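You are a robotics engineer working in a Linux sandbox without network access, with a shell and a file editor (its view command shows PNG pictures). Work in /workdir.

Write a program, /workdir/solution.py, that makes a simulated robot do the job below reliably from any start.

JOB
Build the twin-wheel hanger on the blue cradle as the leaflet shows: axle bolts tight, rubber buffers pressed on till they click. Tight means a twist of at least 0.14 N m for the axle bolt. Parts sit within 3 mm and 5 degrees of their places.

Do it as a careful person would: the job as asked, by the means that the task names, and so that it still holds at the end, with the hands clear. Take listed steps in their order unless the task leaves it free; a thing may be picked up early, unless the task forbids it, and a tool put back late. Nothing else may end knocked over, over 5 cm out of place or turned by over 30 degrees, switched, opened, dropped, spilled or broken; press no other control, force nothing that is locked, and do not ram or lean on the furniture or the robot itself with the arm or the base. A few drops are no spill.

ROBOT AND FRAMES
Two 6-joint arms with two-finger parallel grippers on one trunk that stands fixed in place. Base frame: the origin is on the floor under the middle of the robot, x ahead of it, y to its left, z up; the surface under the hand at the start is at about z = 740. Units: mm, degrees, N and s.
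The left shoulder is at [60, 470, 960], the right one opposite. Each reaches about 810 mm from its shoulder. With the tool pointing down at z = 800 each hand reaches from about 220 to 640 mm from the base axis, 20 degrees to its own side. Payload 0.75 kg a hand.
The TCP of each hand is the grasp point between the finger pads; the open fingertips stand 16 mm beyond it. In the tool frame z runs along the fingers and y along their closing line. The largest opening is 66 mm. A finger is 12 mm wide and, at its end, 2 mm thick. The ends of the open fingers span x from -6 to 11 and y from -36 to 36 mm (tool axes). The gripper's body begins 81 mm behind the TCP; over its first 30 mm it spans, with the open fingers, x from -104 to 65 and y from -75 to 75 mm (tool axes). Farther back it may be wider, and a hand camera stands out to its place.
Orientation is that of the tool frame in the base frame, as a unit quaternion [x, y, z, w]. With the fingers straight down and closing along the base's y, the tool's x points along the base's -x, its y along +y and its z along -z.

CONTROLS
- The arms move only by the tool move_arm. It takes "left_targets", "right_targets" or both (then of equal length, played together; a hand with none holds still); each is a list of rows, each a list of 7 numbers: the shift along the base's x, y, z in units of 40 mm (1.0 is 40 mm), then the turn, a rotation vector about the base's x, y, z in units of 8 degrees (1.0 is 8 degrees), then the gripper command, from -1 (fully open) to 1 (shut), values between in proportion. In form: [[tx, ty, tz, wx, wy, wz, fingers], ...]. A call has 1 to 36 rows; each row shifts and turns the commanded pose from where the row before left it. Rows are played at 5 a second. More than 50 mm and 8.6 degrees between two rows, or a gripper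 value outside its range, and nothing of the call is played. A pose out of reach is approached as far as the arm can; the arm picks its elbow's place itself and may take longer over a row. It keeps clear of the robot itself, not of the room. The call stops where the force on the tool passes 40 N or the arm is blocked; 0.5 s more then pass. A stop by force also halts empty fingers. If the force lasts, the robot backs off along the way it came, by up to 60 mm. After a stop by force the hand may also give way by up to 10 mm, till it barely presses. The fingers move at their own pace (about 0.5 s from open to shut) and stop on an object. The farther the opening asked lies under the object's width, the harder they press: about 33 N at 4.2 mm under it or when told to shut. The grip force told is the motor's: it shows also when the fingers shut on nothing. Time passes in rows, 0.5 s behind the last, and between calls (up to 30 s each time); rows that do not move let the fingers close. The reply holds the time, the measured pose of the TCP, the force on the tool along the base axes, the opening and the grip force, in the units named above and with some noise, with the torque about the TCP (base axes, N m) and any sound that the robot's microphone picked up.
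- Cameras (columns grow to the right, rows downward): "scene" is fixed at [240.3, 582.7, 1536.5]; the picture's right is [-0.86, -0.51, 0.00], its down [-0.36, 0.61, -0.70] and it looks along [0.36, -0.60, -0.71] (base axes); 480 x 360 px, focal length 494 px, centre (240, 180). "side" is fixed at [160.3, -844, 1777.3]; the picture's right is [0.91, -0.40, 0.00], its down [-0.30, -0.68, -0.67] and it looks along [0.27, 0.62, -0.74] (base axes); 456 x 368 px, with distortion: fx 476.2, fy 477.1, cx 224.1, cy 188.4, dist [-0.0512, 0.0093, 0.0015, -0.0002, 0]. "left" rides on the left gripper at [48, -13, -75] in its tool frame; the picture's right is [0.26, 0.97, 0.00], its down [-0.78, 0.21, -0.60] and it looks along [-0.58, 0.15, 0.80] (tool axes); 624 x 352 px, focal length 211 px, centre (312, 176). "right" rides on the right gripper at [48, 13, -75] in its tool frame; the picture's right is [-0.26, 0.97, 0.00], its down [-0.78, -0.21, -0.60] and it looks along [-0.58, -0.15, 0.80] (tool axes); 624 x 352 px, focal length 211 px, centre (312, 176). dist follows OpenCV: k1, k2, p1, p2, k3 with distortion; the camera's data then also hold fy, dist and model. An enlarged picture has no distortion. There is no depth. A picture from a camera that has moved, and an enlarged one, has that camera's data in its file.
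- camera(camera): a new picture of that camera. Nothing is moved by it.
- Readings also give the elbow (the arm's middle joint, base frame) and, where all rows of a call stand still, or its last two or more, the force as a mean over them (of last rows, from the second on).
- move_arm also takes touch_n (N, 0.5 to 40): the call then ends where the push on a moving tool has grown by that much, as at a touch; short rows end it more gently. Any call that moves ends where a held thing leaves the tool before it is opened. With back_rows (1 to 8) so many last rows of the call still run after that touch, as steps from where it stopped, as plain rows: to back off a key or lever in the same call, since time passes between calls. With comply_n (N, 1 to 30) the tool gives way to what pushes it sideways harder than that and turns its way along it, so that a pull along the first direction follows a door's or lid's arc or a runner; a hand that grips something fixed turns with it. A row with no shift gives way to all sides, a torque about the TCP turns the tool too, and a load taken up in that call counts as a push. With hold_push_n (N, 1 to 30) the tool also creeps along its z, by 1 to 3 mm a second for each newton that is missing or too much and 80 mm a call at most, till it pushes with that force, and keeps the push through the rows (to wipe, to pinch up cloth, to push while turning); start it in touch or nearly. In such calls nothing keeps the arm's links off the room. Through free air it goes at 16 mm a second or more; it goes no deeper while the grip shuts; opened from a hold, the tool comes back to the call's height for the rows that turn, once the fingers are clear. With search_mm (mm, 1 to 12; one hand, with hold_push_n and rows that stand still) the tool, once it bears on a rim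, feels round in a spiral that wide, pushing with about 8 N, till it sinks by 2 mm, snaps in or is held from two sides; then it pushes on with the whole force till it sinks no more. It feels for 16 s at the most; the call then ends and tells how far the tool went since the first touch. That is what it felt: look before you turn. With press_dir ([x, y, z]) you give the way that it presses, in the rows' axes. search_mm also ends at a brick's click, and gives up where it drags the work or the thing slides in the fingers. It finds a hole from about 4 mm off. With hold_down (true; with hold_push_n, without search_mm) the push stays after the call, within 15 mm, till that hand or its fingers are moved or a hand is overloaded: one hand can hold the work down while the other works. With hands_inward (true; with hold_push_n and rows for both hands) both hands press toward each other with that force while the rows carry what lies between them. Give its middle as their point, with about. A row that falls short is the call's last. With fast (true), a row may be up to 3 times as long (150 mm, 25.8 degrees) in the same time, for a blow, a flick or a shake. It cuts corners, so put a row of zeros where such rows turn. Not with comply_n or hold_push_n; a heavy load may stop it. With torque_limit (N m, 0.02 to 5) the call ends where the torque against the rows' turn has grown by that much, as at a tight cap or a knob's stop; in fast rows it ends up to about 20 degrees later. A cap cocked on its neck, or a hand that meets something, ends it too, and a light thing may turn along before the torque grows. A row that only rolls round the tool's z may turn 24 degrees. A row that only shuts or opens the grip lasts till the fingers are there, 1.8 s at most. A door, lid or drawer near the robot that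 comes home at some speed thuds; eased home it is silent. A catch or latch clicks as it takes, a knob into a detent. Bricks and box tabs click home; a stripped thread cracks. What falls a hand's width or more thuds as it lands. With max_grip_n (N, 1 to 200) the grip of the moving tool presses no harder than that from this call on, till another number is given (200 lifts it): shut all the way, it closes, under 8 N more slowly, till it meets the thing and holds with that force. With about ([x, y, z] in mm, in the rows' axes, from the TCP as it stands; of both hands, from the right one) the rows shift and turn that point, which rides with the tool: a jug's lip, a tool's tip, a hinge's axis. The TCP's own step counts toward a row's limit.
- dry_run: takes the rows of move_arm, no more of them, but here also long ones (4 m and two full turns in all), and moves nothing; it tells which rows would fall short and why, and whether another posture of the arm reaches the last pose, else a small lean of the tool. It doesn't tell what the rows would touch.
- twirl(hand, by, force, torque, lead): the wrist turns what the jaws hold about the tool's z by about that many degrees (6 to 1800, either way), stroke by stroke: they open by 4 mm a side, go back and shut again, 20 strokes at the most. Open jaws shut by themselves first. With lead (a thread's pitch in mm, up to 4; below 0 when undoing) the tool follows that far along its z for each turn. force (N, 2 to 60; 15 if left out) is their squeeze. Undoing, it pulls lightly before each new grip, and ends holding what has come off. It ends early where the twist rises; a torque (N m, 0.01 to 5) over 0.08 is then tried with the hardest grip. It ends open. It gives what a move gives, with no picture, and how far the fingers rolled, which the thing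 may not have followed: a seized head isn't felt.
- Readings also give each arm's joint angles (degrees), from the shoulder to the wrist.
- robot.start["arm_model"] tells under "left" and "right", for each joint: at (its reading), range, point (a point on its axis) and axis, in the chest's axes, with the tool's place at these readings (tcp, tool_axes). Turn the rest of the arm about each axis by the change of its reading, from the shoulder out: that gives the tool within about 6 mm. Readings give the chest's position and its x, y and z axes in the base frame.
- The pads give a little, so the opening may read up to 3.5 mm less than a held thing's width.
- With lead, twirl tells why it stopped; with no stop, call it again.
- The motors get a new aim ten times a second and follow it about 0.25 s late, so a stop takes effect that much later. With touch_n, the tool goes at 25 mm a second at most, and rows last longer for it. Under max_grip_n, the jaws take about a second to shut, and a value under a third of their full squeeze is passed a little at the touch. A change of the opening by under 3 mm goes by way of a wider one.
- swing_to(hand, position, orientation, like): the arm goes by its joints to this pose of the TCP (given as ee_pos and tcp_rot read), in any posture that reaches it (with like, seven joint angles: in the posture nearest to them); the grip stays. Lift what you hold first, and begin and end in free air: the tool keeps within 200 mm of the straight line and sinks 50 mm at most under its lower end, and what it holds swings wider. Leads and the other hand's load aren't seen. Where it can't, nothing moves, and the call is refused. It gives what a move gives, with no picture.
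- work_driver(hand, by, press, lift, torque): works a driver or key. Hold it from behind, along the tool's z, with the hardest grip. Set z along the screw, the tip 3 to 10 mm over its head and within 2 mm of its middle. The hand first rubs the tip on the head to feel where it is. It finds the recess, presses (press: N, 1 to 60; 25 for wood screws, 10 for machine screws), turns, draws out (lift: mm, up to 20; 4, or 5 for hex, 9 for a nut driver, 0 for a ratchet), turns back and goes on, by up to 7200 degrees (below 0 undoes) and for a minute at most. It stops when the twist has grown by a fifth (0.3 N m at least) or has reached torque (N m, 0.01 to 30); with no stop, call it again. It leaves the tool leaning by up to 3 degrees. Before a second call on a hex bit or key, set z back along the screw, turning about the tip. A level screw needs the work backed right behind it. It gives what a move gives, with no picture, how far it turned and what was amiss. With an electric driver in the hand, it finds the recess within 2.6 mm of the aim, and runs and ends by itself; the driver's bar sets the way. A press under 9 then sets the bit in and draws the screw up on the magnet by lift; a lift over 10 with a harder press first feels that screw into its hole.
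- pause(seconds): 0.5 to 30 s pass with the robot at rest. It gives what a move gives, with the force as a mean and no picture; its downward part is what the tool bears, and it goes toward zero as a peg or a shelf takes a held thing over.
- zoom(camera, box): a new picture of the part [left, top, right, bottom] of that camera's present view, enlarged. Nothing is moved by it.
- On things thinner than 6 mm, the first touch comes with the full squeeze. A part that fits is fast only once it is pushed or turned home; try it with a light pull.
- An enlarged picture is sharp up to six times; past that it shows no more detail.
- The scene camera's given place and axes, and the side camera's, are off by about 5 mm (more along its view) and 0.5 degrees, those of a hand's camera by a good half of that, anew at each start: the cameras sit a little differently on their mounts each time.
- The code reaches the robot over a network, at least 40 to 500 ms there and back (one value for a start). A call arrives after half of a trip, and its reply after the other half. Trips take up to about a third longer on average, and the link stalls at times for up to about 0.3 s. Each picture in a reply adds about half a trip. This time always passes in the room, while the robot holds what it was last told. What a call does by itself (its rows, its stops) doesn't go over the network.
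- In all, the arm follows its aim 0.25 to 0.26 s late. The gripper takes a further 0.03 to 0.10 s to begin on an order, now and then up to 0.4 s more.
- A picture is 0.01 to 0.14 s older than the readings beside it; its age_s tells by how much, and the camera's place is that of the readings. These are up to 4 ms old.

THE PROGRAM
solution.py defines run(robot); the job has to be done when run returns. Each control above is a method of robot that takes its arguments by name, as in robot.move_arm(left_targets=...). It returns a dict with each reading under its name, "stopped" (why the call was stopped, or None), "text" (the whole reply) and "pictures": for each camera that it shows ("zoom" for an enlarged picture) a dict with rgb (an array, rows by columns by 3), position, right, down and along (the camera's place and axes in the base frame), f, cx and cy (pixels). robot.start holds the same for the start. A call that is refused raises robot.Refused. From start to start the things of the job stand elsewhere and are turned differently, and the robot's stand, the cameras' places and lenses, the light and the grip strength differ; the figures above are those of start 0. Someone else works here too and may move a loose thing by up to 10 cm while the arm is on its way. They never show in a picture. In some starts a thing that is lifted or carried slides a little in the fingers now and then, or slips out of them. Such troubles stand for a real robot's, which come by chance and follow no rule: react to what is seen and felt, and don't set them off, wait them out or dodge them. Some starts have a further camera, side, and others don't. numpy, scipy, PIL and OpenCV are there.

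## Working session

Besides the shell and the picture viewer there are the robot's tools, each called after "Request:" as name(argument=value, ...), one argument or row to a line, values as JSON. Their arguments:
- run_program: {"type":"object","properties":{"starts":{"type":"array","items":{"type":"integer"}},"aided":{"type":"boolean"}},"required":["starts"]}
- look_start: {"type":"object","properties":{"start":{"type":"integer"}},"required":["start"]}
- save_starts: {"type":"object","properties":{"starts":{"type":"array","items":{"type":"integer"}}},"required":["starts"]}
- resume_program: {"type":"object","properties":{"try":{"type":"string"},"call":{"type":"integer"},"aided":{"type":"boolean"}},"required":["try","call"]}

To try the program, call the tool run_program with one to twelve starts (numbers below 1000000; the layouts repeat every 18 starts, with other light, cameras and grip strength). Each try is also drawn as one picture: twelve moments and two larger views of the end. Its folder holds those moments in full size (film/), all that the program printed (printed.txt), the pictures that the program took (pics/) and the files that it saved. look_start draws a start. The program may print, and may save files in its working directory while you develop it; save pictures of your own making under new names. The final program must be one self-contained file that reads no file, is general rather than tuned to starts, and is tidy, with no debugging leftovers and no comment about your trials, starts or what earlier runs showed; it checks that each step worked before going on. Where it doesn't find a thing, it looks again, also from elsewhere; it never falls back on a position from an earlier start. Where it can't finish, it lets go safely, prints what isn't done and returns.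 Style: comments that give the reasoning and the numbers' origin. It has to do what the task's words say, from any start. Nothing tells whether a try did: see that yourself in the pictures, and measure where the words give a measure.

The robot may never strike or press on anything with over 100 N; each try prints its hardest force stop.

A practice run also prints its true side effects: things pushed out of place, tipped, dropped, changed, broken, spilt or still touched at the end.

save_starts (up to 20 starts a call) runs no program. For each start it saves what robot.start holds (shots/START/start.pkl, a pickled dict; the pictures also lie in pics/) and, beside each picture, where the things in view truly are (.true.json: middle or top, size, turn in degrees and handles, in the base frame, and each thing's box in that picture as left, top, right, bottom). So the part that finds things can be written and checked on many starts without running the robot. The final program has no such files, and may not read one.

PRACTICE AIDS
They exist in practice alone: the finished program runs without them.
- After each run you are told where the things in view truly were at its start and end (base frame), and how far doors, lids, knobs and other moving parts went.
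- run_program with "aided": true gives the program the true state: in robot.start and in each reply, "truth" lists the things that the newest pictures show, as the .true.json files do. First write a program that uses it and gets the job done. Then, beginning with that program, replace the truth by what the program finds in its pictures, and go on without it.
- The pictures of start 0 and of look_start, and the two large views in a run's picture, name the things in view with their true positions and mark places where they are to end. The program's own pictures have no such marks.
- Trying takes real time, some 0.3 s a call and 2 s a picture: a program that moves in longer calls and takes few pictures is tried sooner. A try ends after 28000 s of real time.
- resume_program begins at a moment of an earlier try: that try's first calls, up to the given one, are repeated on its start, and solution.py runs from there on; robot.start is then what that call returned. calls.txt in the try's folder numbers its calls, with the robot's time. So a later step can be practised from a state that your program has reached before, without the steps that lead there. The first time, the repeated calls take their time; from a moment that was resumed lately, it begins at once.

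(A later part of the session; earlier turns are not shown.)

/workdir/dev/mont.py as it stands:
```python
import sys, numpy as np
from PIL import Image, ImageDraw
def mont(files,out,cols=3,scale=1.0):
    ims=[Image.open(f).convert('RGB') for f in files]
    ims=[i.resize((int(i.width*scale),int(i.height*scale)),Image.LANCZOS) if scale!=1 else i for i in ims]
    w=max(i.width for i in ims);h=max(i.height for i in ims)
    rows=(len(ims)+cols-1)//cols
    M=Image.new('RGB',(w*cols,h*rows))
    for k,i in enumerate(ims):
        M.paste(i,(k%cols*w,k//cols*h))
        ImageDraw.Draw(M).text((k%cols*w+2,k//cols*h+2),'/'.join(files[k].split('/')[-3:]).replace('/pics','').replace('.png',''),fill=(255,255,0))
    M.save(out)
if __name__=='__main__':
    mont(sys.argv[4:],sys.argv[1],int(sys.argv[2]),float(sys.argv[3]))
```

View /workdir/dev/m.png

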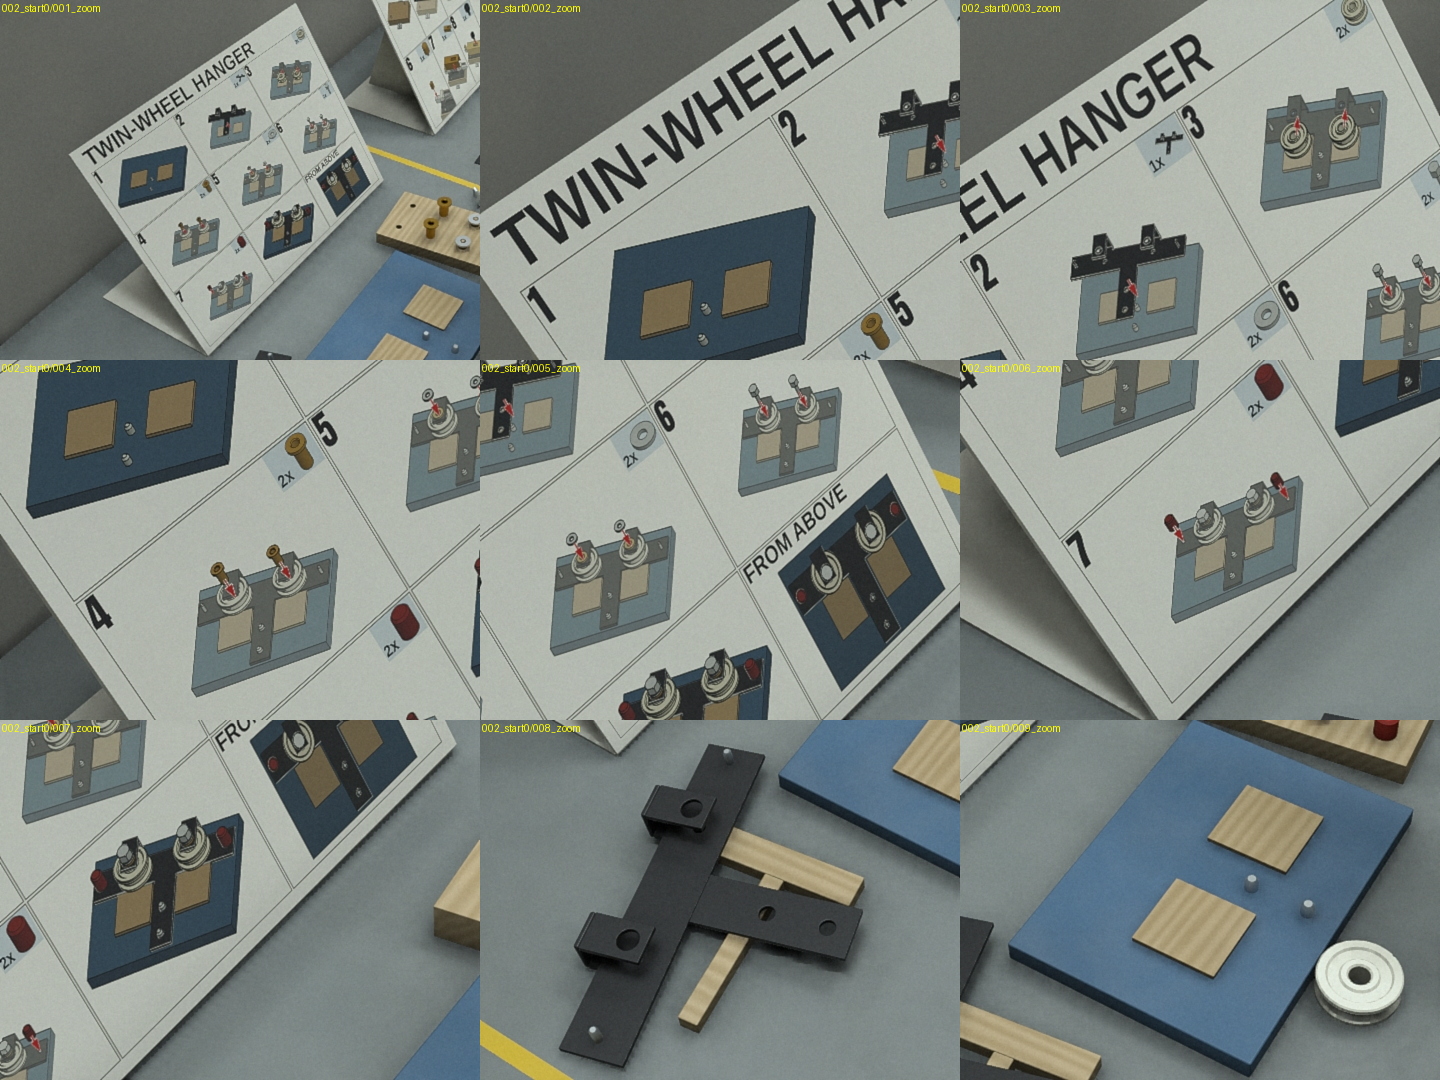

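View /workdir/dev/m2.png

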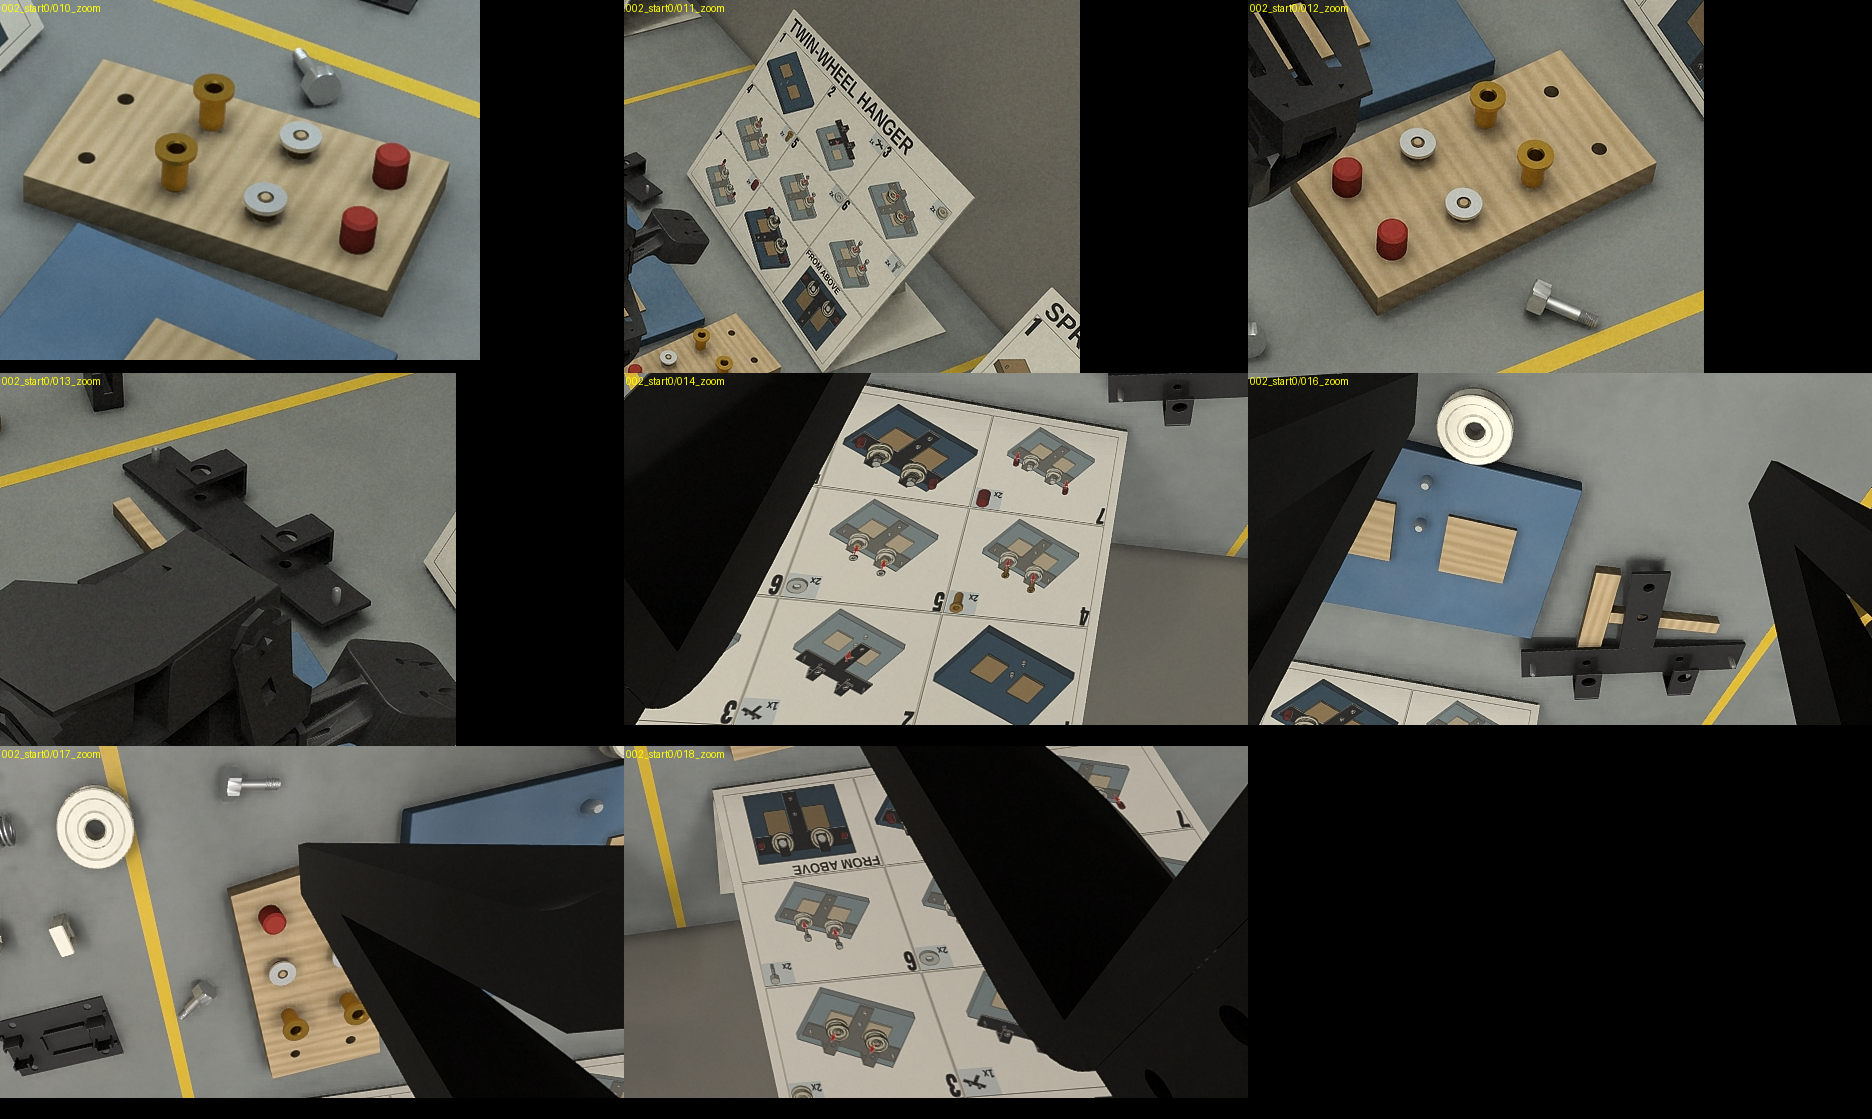

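```bash
cd /workdir; ls shots/1 shots/1/pics; python3 dev/mont.py dev/m.png 4 1 $(for i in 1 2 3 4 5 6 7 8 9 10 11 12; do echo shots/$i/pics/000_scene.png; done); python3 - <<'EOF'
import json,glob,pickle
for s in range(18):
    st=pickle.load(open(f'shots/{s}/start.pkl','rb'))
    T={}
    for f in glob.glob(f'shots/{s}/pics/*.true.json'):
        for t in json.load(open(f))['things']:
            T[(t['name'],tuple(t['centre']))]=t
    print('==',s,list(st['pictures']),st['left_ee_pos'],st['right_ee_pos'],st['chest position'],st['pictures']['scene']['position'],st['pictures']['scene']['f'],st['pictures']['left']['f'],st['pictures']['left']['rgb'].shape)
    print('  ',' | '.join(f"{k[0].split()[-1]} {[int(x) for x in k[1]]} y{int(t['yaw'])} t{t['tilt']}" for k,t in sorted(T.items()) if k[0].split()[-1] in('frame','wheel','bolt','board')))
EOF
```

```text
shots/1:
pics
start.pkl

shots/1/pics:
000_left.json
000_left.png
000_left.true.json
000_right.json
000_right.png
000_right.true.json
000_scene.json
000_scene.png
000_scene.true.json
000_side.json
000_side.png
000_side.true.json
== 0 ['scene', 'right', 'left', 'side'] [282.7, 59.9, 1053.8] [374.3, -311.2, 1041.1] [-0.1, -0.3, 960.0] [ 240.3  582.7 1536.5] 494.5 211.2 (352, 624, 3)
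   board [575, -195, 756] y-84 t0 | bolt [407, -231, 747] y-14 t80 | bolt [581, -300, 747] y-135 t80 | frame [592, 225, 767] y-76 t6 | wheel [410, -346, 749] y171 t0 | wheel [421, 29, 749] y155 t0
== 1 ['scene', 'right', 'left', 'side'] [351.6, 21.2, 999.0] [409.8, -273.8, 991.1] [-0.0, -0.0, 960.0] [  86.3 -367.1 1606.3] 402.9 211.2 (352, 624, 3)
   board [499, -243, 756] y-90 t0 | bolt [343, -289, 747] y40 t80 | bolt [450, -148, 747] y5 t80 | frame [495, 217, 765] y-2 t5 | wheel [346, 19, 749] y120 t0 | wheel [349, -135, 749] y-159 t0
== 2 ['scene', 'right', 'left', 'side'] [275.2, 90.3, 1056.8] [383.4, -161.3, 983.0] [-0.1, 0.0, 960.0] [ 188.6  722.5 1536.9] 437.6 211.2 (352, 624, 3)
   board [489, -82, 756] y-86 t0 | bolt [468, -179, 747] y9 t80 | bolt [625, -208, 747] y1 t80 | frame [407, 341, 765] y47 t5 | wheel [342, 60, 749] y-60 t0 | wheel [344, -194, 749] y-64 t0
== 3 ['scene', 'right', 'left', 'side'] [352.0, 8.0, 952.6] [333.9, -370.7, 1055.0] [-0.0, -0.0, 959.9] [ 449.4 -657.5 1571.9] 377.6 211.2 (352, 624, 3)
   board [481, -277, 756] y-93 t0 | bolt [494, -192, 747] y-95 t80 | bolt [608, -166, 747] y102 t80 | frame [494, 213, 766] y-18 t0 | wheel [309, -369, 749] y-146 t0 | wheel [313, 0, 749] y-154 t0
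== 4 ['scene', 'right', 'left', 'side'] [347.3, 63.2, 1007.5] [385.9, -229.3, 1038.7] [0.1, -0.2, 959.9] [-195.6 -473.2 1345. ] 494.5 211.2 (352, 624, 3)
   board [479, -216, 756] y-88 t0 | bolt [288, -139, 747] y-76 t80 | bolt [413, -340, 747] y-74 t80 | frame [458, 229, 766] y-72 t0 | wheel [296, -54, 749] y95 t0 | wheel [321, -218, 749] y83 t0
== 5 ['scene', 'right', 'left', 'side'] [284.1, 56.5, 1081.1] [341.1, -242.0, 1071.9] [0.1, -0.0, 959.9] [ 223.5  580.3 1553.3] 407.8 211.2 (352, 624, 3)
   board [543, -186, 756] y-83 t0 | bolt [298, -187, 747] y35 t80 | bolt [596, -17, 747] y18 t80 | frame [374, 264, 765] y52 t6 | wheel [318, 45, 749] y-171 t0 | wheel [362, -92, 749] y1 t0
== 6 ['scene', 'right', 'left', 'side'] [345.7, 74.1, 1035.1] [350.8, -226.6, 1042.9] [-0.0, 0.1, 960.1] [ 211.6 -476.9 1617.1] 410.5 211.2 (352, 624, 3)
   board [541, -218, 756] y-91 t0 | bolt [660, -342, 747] y-106 t80 | bolt [676, -91, 747] y-32 t80 | frame [525, 257, 766] y94 t0 | wheel [373, -260, 749] y69 t0 | wheel [381, -158, 749] y8 t0
== 7 ['scene', 'right', 'left', 'side'] [330.8, 126.4, 1030.0] [360.7, -211.2, 1039.9] [-0.1, -0.1, 960.1] [ 742.5 -445.1 1543.8] 364.4 211.2 (352, 624, 3)
   board [496, -110, 756] y-89 t0 | bolt [298, 16, 747] y-118 t80 | bolt [595, -246, 747] y-11 t80 | frame [345, 349, 766] y-68 t0 | wheel [273, -89, 749] y47 t0 | wheel [321, -217, 749] y-78 t0
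== 8 ['scene', 'right', 'left', 'side'] [351.9, 20.1, 953.0] [353.1, -281.7, 1024.7] [0.1, -0.0, 960.1] [ 163.  -691.4 1393.8] 456.3 211.2 (352, 624, 3)
   board [514, -220, 756] y-91 t0 | bolt [602, 12, 747] y-35 t80 | bolt [613, -331, 747] y166 t80 | frame [519, 212, 766] y174 t0 | wheel [318, -268, 749] y-159 t0 | wheel [343, -165, 749] y-58 t0
== 9 ['scene', 'right', 'left', 'side'] [351.4, 25.5, 953.5] [386.1, -346.9, 1022.4] [-0.1, -0.1, 960.1] [  80.6 1050.8 1507.8] 494.5 211.2 (352, 624, 3)
   board [466, -235, 756] y-73 t0 | bolt [341, -110, 747] y-171 t80 | bolt [584, -36, 747] y-165 t80 | frame [445, 238, 761] y67 t5 | wheel [284, -297, 749] y-13 t0 | wheel [310, 9, 749] y135 t0
== 10 ['scene', 'right', 'left', 'side'] [277.2, 84.9, 1065.0] [399.4, -264.6, 1022.3] [-0.1, 0.2, 960.0] [ 218.7  705.1 1388.1] 428.6 211.2 (352, 624, 3)
   board [565, -175, 756] y-90 t0 | bolt [597, -82, 747] y-83 t80 | bolt [723, -187, 747] y-15 t80 | frame [410, 296, 766] y-172 t0 | wheel [395, 73, 749] y-31 t0 | wheel [417, -296, 749] y114 t0
== 11 ['scene', 'right', 'left', 'side'] [351.1, 29.2, 953.0] [429.5, -376.8, 1080.6] [0.0, -0.1, 960.0] [  54.3 -420.4 1619.9] 420.6 211.2 (352, 624, 3)
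   board [515, -275, 756] y-90 t0 | bolt [349, -250, 747] y-152 t80 | bolt [419, -195, 747] y115 t80 | frame [435, 234, 766] y162 t0 | wheel [325, -367, 749] y118 t0 | wheel [338, -176, 749] y0 t0
== 12 ['scene', 'right', 'left', 'side'] [265.2, 116.0, 1077.0] [307.5, -175.9, 1065.2] [-0.0, -0.1, 959.9] [ 205.5 -825.4 1628.5] 494.5 211.2 (352, 624, 3)
   board [515, -125, 756] y-90 t0 | bolt [566, -208, 747] y25 t80 | bolt [593, -11, 747] y168 t80 | frame [473, 327, 766] y-62 t0 | wheel [344, -77, 749] y7 t0 | wheel [358, 111, 749] y163 t0
== 13 ['scene', 'right', 'left', 'side'] [351.8, 25.4, 952.6] [450.1, -392.9, 1057.3] [-0.1, 0.0, 960.0] [ 277.5 -268.5 1763.4] 402.2 211.2 (352, 624, 3)
   bolt [555, -147, 747] y-153 t80 | bolt [595, 49, 747] y158 t80 | frame [467, 227, 766] y30 t1 | wheel [318, -272, 749] y-131 t0 | wheel [340, -93, 749] y50 t0
== 14 ['scene', 'right', 'left', 'side'] [369.5, 195.5, 1003.1] [319.7, -149.7, 1041.6] [0.1, -0.2, 959.8] [ 320.1 -520.9 1453.3] 419.9 211.2 (352, 624, 3)
   board [523, -66, 756] y-89 t0 | bolt [294, -150, 747] y127 t80 | bolt [649, -159, 747] y91 t80 | frame [448, 411, 766] y141 t0 | wheel [330, 93, 749] y-90 t0 | wheel [431, -172, 749] y98 t0
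== 15 ['scene', 'right', 'left', 'side'] [277.5, 83.2, 1074.4] [266.4, -113.0, 1075.2] [-0.1, -0.0, 959.9] [ 251.1 -834.2 1640. ] 494.5 211.2 (352, 624, 3)
   board [535, -126, 756] y-90 t0 | bolt [347, 13, 747] y173 t80 | bolt [418, -34, 747] y-78 t80 | frame [407, 387, 766] y166 t0 | wheel [360, 197, 749] y-56 t0 | wheel [377, -208, 749] y105 t0
== 16 ['scene', 'right', 'left', 'side'] [351.8, 13.6, 952.8] [366.3, -322.4, 1004.7] [-0.1, 0.1, 960.0] [ 677.2 -601.  1540.7] 424.0 211.2 (352, 624, 3)
   board [508, -285, 756] y-88 t0 | bolt [365, -407, 747] y70 t80 | bolt [488, -181, 747] y-79 t80 | frame [427, 180, 764] y-14 t5 | wheel [354, -74, 749] y-120 t0 | wheel [609, -149, 749] y127 t0
== 17 ['scene', 'right', 'left', 'side'] [283.1, 58.3, 1051.5] [462.0, -319.4, 1011.2] [-0.2, -0.1, 960.1] [  38.6 -416.4 1584.4] 393.5 211.2 (352, 624, 3)
   board [418, -162, 756] y-100 t0 | bolt [592, -230, 747] y69 t80 | bolt [658, -232, 747] y-26 t80 | frame [410, 271, 772] y164 t12 | wheel [288, -296, 749] y-40 t0 | wheel [315, 0, 749] y-30 t0
```

View /workdir/dev/m.png

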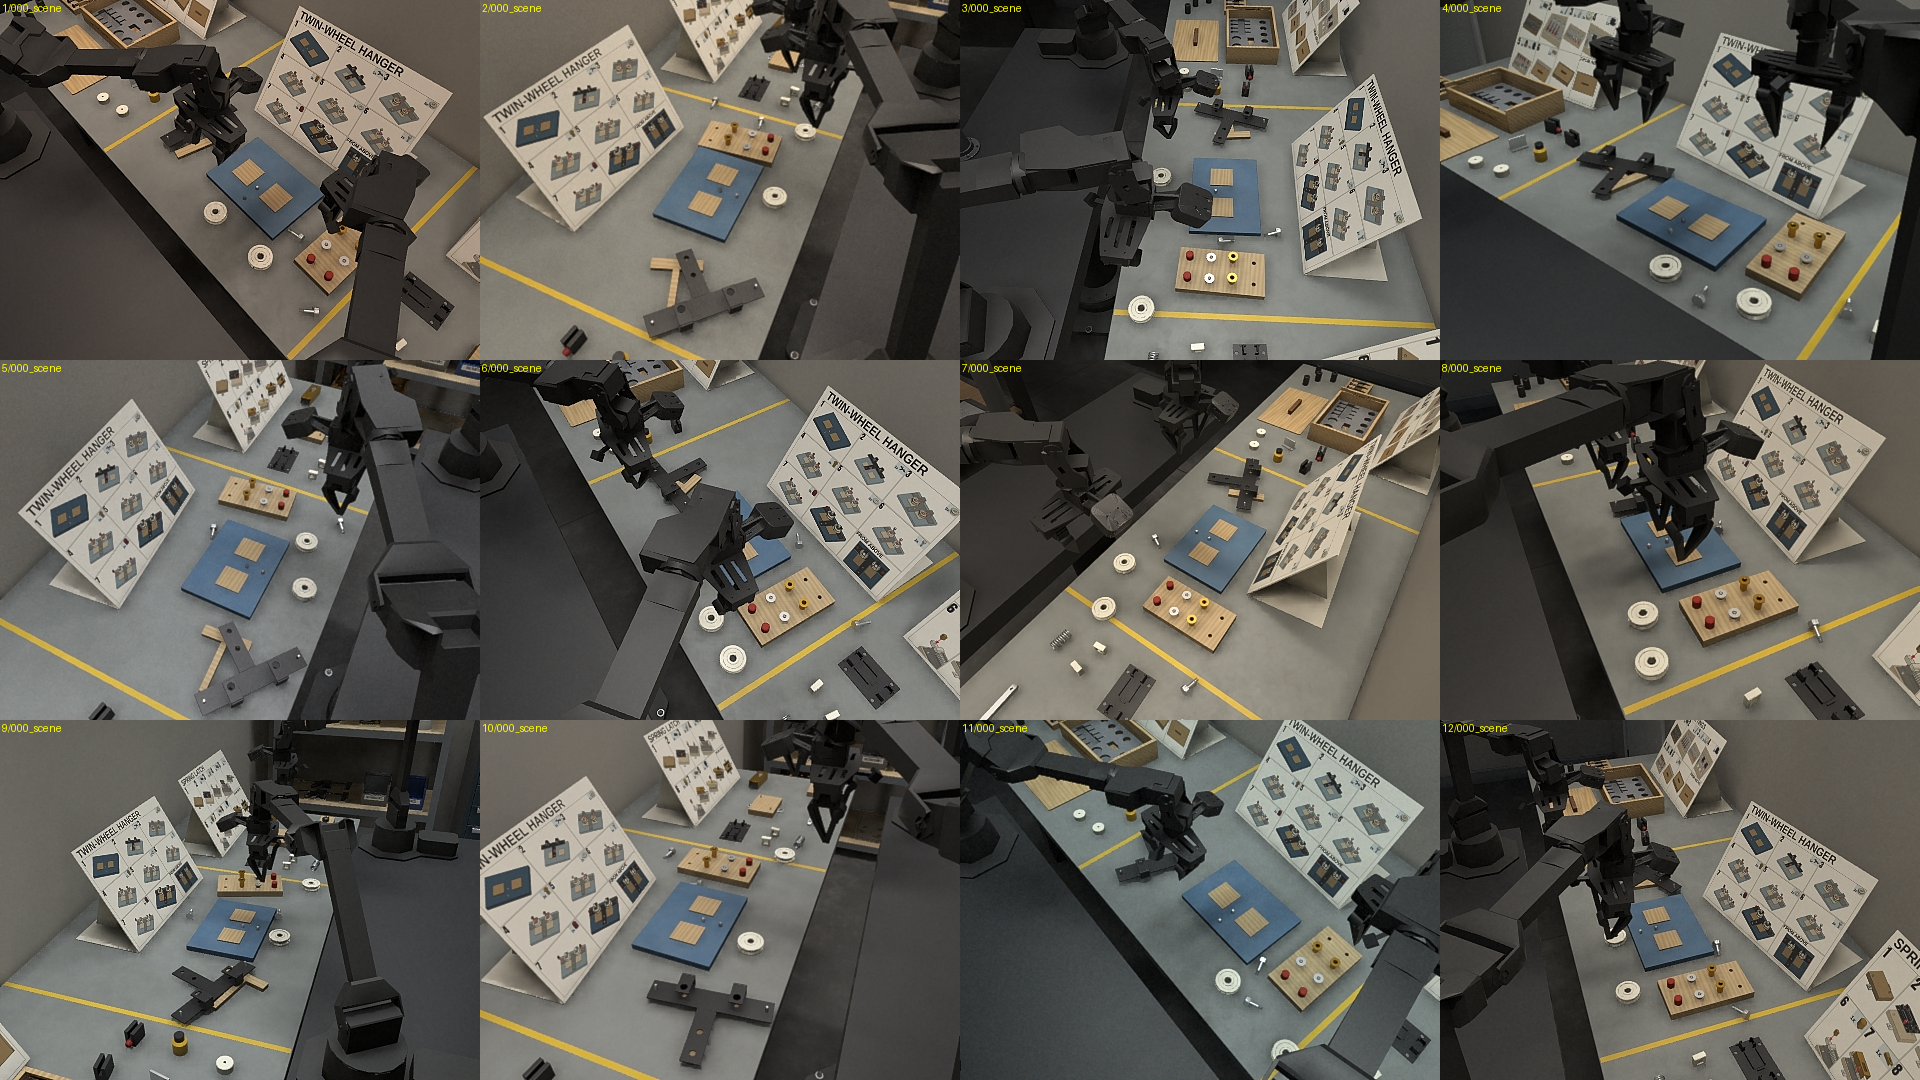

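```bash
cd /workdir; cat > dev/g.py <<'EOF'
import numpy as np, cv2, json, glob, pickle
def load(png):
    d=json.load(open(png[:-4]+'.json')); d['rgb']=cv2.imread(png)[:,:,::-1].copy(); return d
def Rm(p): return np.array([p['right'],p['down'],p['along']],float).T
def ray(p,uv):
    uv=np.atleast_2d(np.array(uv,float))
    fy=p.get('fy',p['f'])
    if 'dist' in p:
        n=cv2.undistortPoints(uv[:,None],np.array([[p['f'],0,p['cx']],[0,fy,p['cy']],[0,0,1.]]),np.array(p['dist'],float))[:,0]
    else: n=np.c_[(uv[:,0]-p['cx'])/p['f'],(uv[:,1]-p['cy'])/fy]
    return np.c_[n,np.ones(len(n))]@Rm(p).T
def onz(p,uv,z):
    r=ray(p,uv);o=np.array(p['position'],float);return o+r*((z-o[2])/r[:,2])[:,None]
def proj(p,X):
    c=(np.atleast_2d(X)-np.array(p['position']))@Rm(p)
    x=c[:,0]/c[:,2];y=c[:,1]/c[:,2]
    if 'dist' in p:
        k1,k2,p1,p2,k3=p['dist'];r2=x*x+y*y;k=1+k1*r2+k2*r2**2+k3*r2**3
        x,y=x*k+2*p1*x*y+p2*(r2+2*x*x),y*k+p1*(r2+2*y*y)+2*p2*x*y
    return np.c_[x*p['f']+p['cx'],y*p.get('fy',p['f'])+p['cy']]
def ortho(p,z,x0=200,x1=800,y0=-500,y1=560,res=1.5):
    xs=np.arange(x1,x0,-res);ys=np.arange(y1,y0,-res)
    X,Y=np.meshgrid(xs,ys,indexing='ij')
    uv=proj(p,np.c_[X.ravel(),Y.ravel(),np.full(X.size,z)]).astype(np.float32).reshape(*X.shape,2)
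    return cv2.remap(p['rgb'],uv[...,0]-.5,uv[...,1]-.5,cv2.INTER_CUBIC)
def truth(s):
    T={}
    for f in glob.glob(f'/workdir/shots/{s}/pics/*.true.json'):
        for t in json.load(open(f))['things']: T[(t['name'],tuple(t['centre']))]=t
    return list(T.values())
EOF
python3 - <<'EOF'
import sys; sys.path.insert(0,'dev')
from g import *
ims=[]
for s in range(18):
    st=pickle.load(open(f'shots/{s}/start.pkl','rb'))
    best=None
    for c in('scene','side'):
        if c not in st['pictures']: continue
        o=ortho(st['pictures'][c],750,res=2.4)
        h=cv2.cvtColor(o,cv2.COLOR_RGB2HSV); n=((abs(h[...,0].astype(int)-105)<10)&(h[...,1]>80)).sum()
        if best is None or n>best[0]: best=(n,o)
    o=best[1].copy()
    for y in(470,-470): cv2.circle(o,(int((560-y)/2.4),int((800-60)/2.4)),int(600/2.4),(255,0,0),1)
    cv2.putText(o,str(s),(5,20),0,.7,(255,255,0),2)
    ims.append(o)
ims+= [ims[0]*0]*2
cv2.imwrite('dev/m.png',np.vstack([np.hstack(ims[i*4:i*4+4]) for i in range(5)])[:,:,::-1])
EOF
```

```text
(no output)
```

View /workdir/dev/m.png

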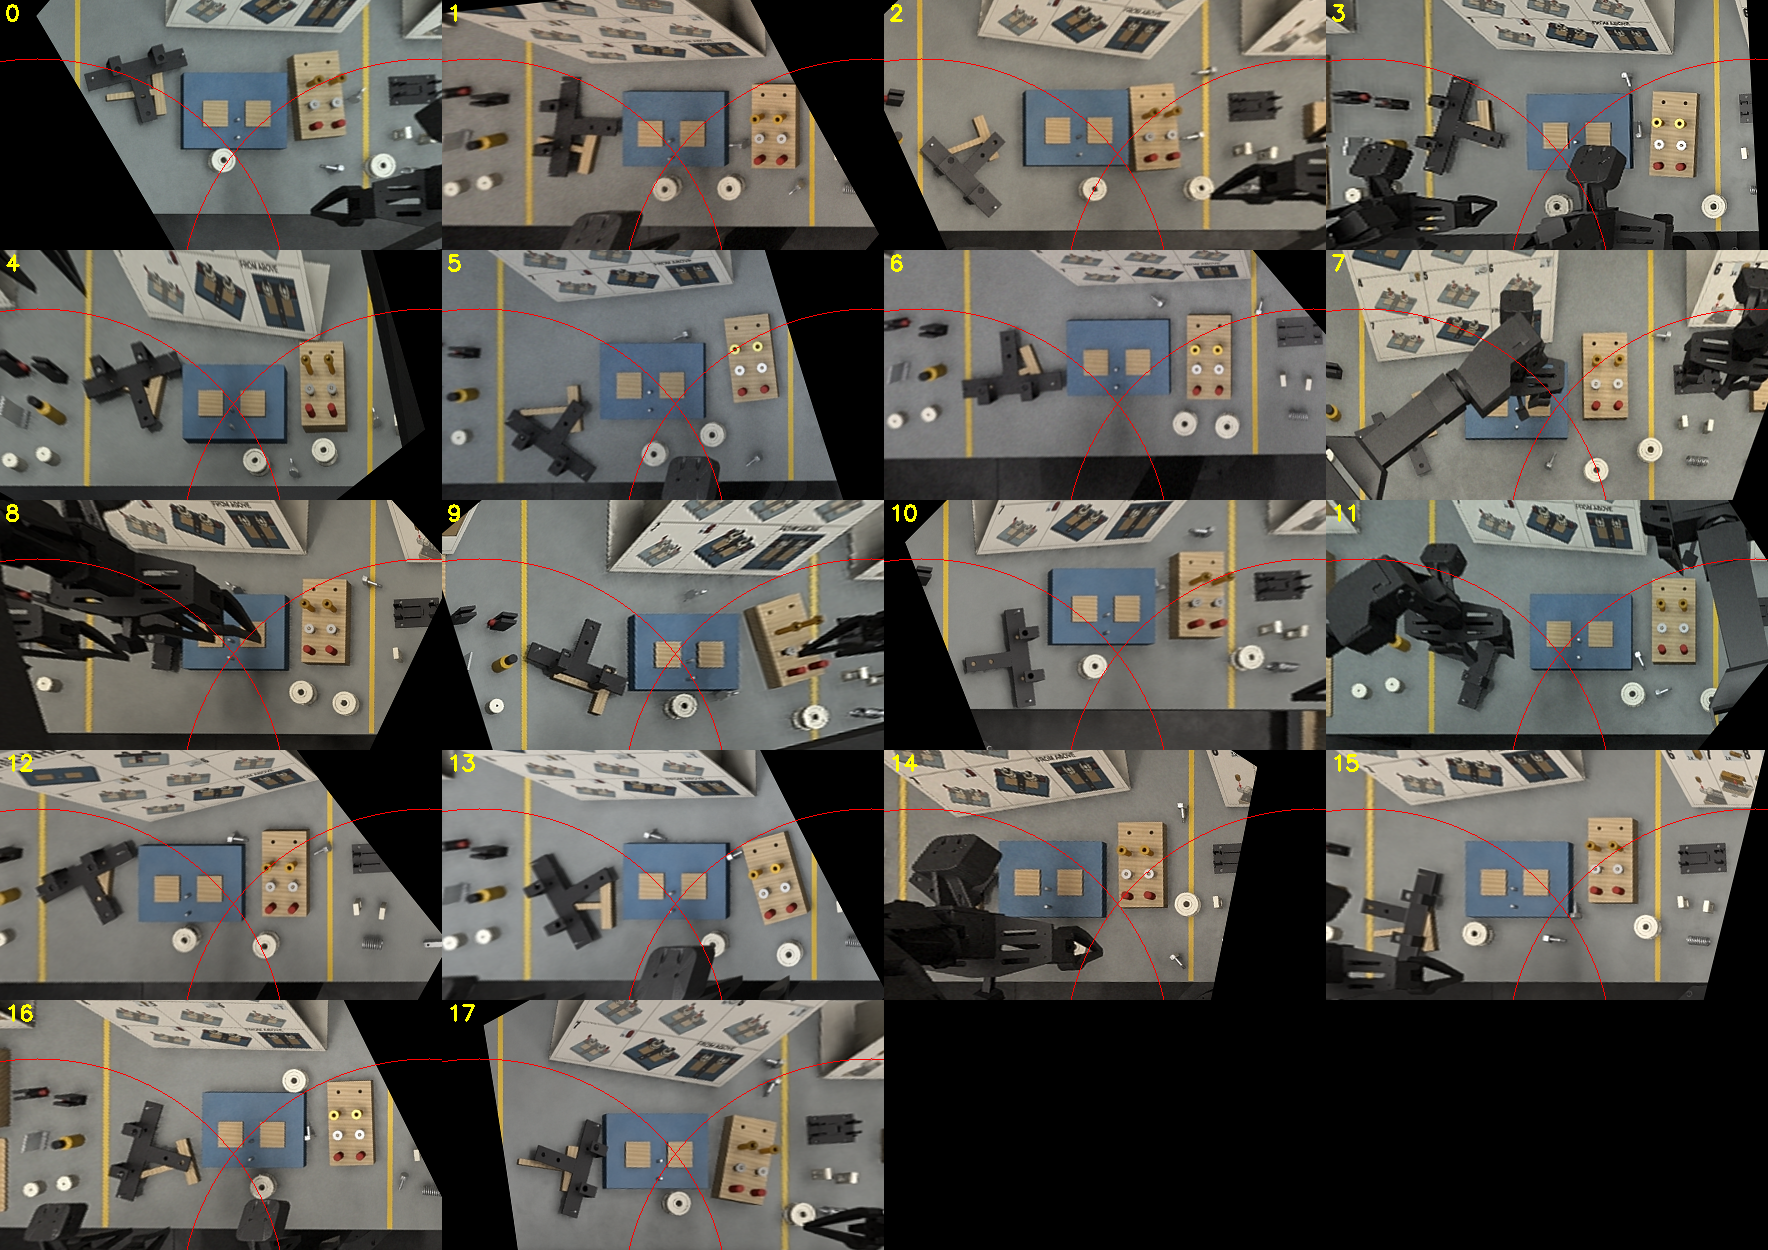

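```bash
cd /workdir; cat > solution.py <<'EOF'
import numpy as np, time, pickle
from scipy.spatial.transform import Rotation as Rot
def pose(r,h): return np.array(r[h+'_ee_pos']),Rot.from_quat(r[h+'_tcp_rot'])
def run(robot):
    r=robot.start
    def mv(h,d,w=(0,0,0),n=1,g=-1,**k):
        t=time.time()
        r=robot.move_arm(**{h+'_targets':[[*(np.array(d)/40/n),*(np.array(w)/8/n),g]]*n},**k)
        print(h,d,w,n,'->',r['time'],r[h+'_ee_pos'],r[h+'_tcp_rot'],r[h+'_wrist_force'],r[h+'_joint angles'],r['stopped'],list(r['pictures']),round(time.time()-t,2))
        return r
    r=mv('right',(0,0,0)); print(r['text']); print(list(r))
    mv('right',(0,0,0))
    mv('right',(0,0,-100),n=4)
    mv('right',(0,0,0))
    for i in range(6): mv('right',(1,0,0))
    for i in range(6): mv('right',(-1,0,0))
    for i in range(5): mv('right',(0,1,0))
    for i in range(5): mv('right',(0,0,1))
    r=robot.dry_run(right_targets=[[5,5,-3,0,0,0,-1]]); print(r['text'])
    r=robot.camera(camera='right'); print(r['text'],list(r))
    r=robot.pause(seconds=1); print(r['text'])
EOF
```

```text
(no output)
```

Request:
run_program(
  starts=[0],
  aided=true,
)

```text
start 0: the program ran to its end; ended at 28 s after 29 calls; force stops 0; side effects: none; picture: runs/003_start0/film.png
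truly, at the start (base frame, mm): hanger frame middle [592.0, 225.0, 767.0], turned -76.0 degrees; nylon wheel middle [421.0, 29.0, 749.0], turned 155.0 degrees; brass bush middle [598.0, -167.0, 773.0], turned -84.0 degrees; axle washer middle [548.0, -172.0, 770.0], turned -84.0 degrees; nylon wheel middle [410.0, -346.0, 749.0], turned 171.0 degrees; brass bush middle [603.0, -219.0, 773.0], turned -84.0 degrees; axle washer middle [553.0, -224.0, 770.0], turned -84.0 degrees; axle bolt middle [581.0, -300.0, 747.0], turned -135.0 degrees; rubber buffer middle [498.0, -177.0, 769.0], turned -84.0 degrees; axle bolt middle [407.0, -231.0, 747.0], turned -14.0 degrees; rubber buffer middle [503.0, -229.0, 769.0], turned -84.0 degrees; coil spring middle [395.0, -430.0, 751.0], turned -95.0 degrees; nylon guide middle [485.0, -395.0, 753.0], turned -84.0 degrees; nylon guide middle [475.0, -455.0, 753.0], turned -98.0 degrees; axle board middle [575.0, -195.0, 756.0], turned -84.0 degrees; latch plate middle [595.0, -435.0, 749.0], turned -87.0 degrees
truly, at the end (base frame, mm): hanger frame middle [592.0, 225.0, 767.0], turned -76.0 degrees; nylon wheel middle [421.0, 29.0, 749.0], turned 155.0 degrees; brass bush middle [598.0, -167.0, 773.0], turned -84.0 degrees; axle washer middle [548.0, -172.0, 770.0], turned -84.0 degrees; nylon wheel middle [410.0, -346.0, 749.0], turned 171.0 degrees; brass bush middle [603.0, -219.0, 773.0], turned -84.0 degrees; axle washer middle [553.0, -224.0, 770.0], turned -84.0 degrees; axle bolt middle [581.0, -300.0, 747.0], turned -135.0 degrees; rubber buffer middle [498.0, -177.0, 769.0], turned -84.0 degrees; axle bolt middle [407.0, -231.0, 747.0], turned -14.0 degrees; rubber buffer middle [503.0, -229.0, 769.0], turned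 -84.0 degrees; coil spring middle [395.0, -430.0, 751.0], turned -95.0 degrees; nylon guide middle [485.0, -395.0, 753.0], turned -84.0 degrees; nylon guide middle [475.0, -455.0, 753.0], turned -98.0 degrees; axle board middle [575.0, -195.0, 756.0], turned -84.0 degrees; latch plate middle [595.0, -435.0, 749.0], turned -87.0 degrees
1 -> 17.9 [375.0, -312.1, 941.1] [-0.002, 1.0, -0.005, -0.01] [1.5, 0.4, 0.7] [26.7, 3.8, 0.0, 108.7, 0.0, 68.8, 26.4] None [] 1.16
right (0, 1, 0) (0, 0, 0) 1 -> 18.8 [373.9, -310.6, 940.7] [-0.002, 1.0, -0.005, -0.01] [0.4, -0.4, -0.1] [26.9, 3.8, 0.0, 108.7, 0.0, 68.8, 26.7] None [] 0.79
right (0, 1, 0) (0, 0, 0) 1 -> 19.8 [373.8, -310.4, 940.7] [-0.002, 1.0, -0.005, -0.01] [-0.5, -0.4, 0.0] [27.0, 3.8, 0.0, 108.7, 0.0, 68.8, 26.7] None [] 0.77
right (0, 1, 0) (0, 0, 0) 1 -> 20.8 [373.2, -309.2, 940.8] [-0.002, 1.0, -0.005, -0.01] [0.0, -0.1, 0.3] [27.2, 3.8, 0.0, 108.7, 0.0, 68.8, 27.0] None [] 0.65
right (0, 0, 1) (0, 0, 0) 1 -> 21.7 [373.0, -309.0, 940.9] [-0.002, 1.0, -0.005, -0.01] [-0.6, -0.8, 0.1] [27.2, 3.8, 0.0, 108.7, 0.0, 68.8, 27.0] None [] 0.8
right (0, 0, 1) (0, 0, 0) 1 -> 22.7 [372.5, -308.8, 941.1] [-0.002, 1.0, -0.006, -0.011] [-0.8, -1.1, -1.4] [27.3, 3.8, 0.0, 108.6, 0.0, 69.0, 27.0] None [] 0.63
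right (0, 0, 1) (0, 0, 0) 1 -> 23.6 [372.0, -309.0, 941.1] [-0.002, 1.0, -0.006, -0.012] [-1.9, -1.0, -0.5] [27.3, 3.8, 0.0, 108.6, 0.0, 69.2, 27.1] None [] 1.0
right (0, 0, 1) (0, 0, 0) 1 -> 24.6 [371.6, -309.2, 941.4] [-0.002, 1.0, -0.007, -0.013] [-0.5, -0.7, -1.4] [27.3, 3.8, 0.0, 108.6, 0.0, 69.4, 27.1] None [] 0.72
right (0, 0, 1) (0, 0, 0) 1 -> 25.6 [371.0, -309.5, 941.8] [-0.002, 1.0, -0.008, -0.015] [-0.8, -1.2, -0.6] [27.3, 3.8, 0.0, 108.5, 0.0, 69.6, 27.1] None [] 0.73
right hand would fall short: row 1 (row 1: joint 2 at its end (1 is at the shoulder); short by 32.0 mm and 0.0 degrees; no clear posture reaches the last pose from here; it does with the tool turned by [21.0, -21.0, 0.0] degrees about the base axes)
taken ['stopped', 'text', 'taken', 'truth', 'pictures']
time: 27.9
left_ee_pos: [282.6, 60.0, 1053.5]
left_tcp_rot: [0.003, 1.0, 0.011, -0.005]
left_wrist_force: [0.2, -0.5, 0.3]
left_mean force: [-0.18, -0.23, -0.02]
left_moment: [0.01, 0.02, 0.0]
left_gripper_width: 65.9
left_finger_force: 0.0
left_joint angles: [61.5, 23.5, 0.0, 58.5, 0.0, 99.3, 61.2]
left_elbow: [143.1, 317.1, 1211.1]
right_ee_pos: [371.4, -309.3, 942.3]
right_tcp_rot: [-0.002, 1.0, -0.008, -0.014]
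right_wrist_force: [-0.7, 0.7, -1.2]
right_mean force: [-0.45, -0.54, -1.05]
right_moment: [0.01, -0.04, 0.03]
right_gripper_width: 65.9
right_finger_force: 0.1
right_joint angles: [27.3, 3.8, 0.0, 108.4, 0.0, 69.7, 27.1]
right_elbow: [130.1, -434.1, 1255.1]
chest position: [-0.1, -0.3, 960.0]
chest axes: [[1.0, 0.0, 0.0], [0.0, 1.0, 0.0], [0.0, 0.0, 1.0]]
```

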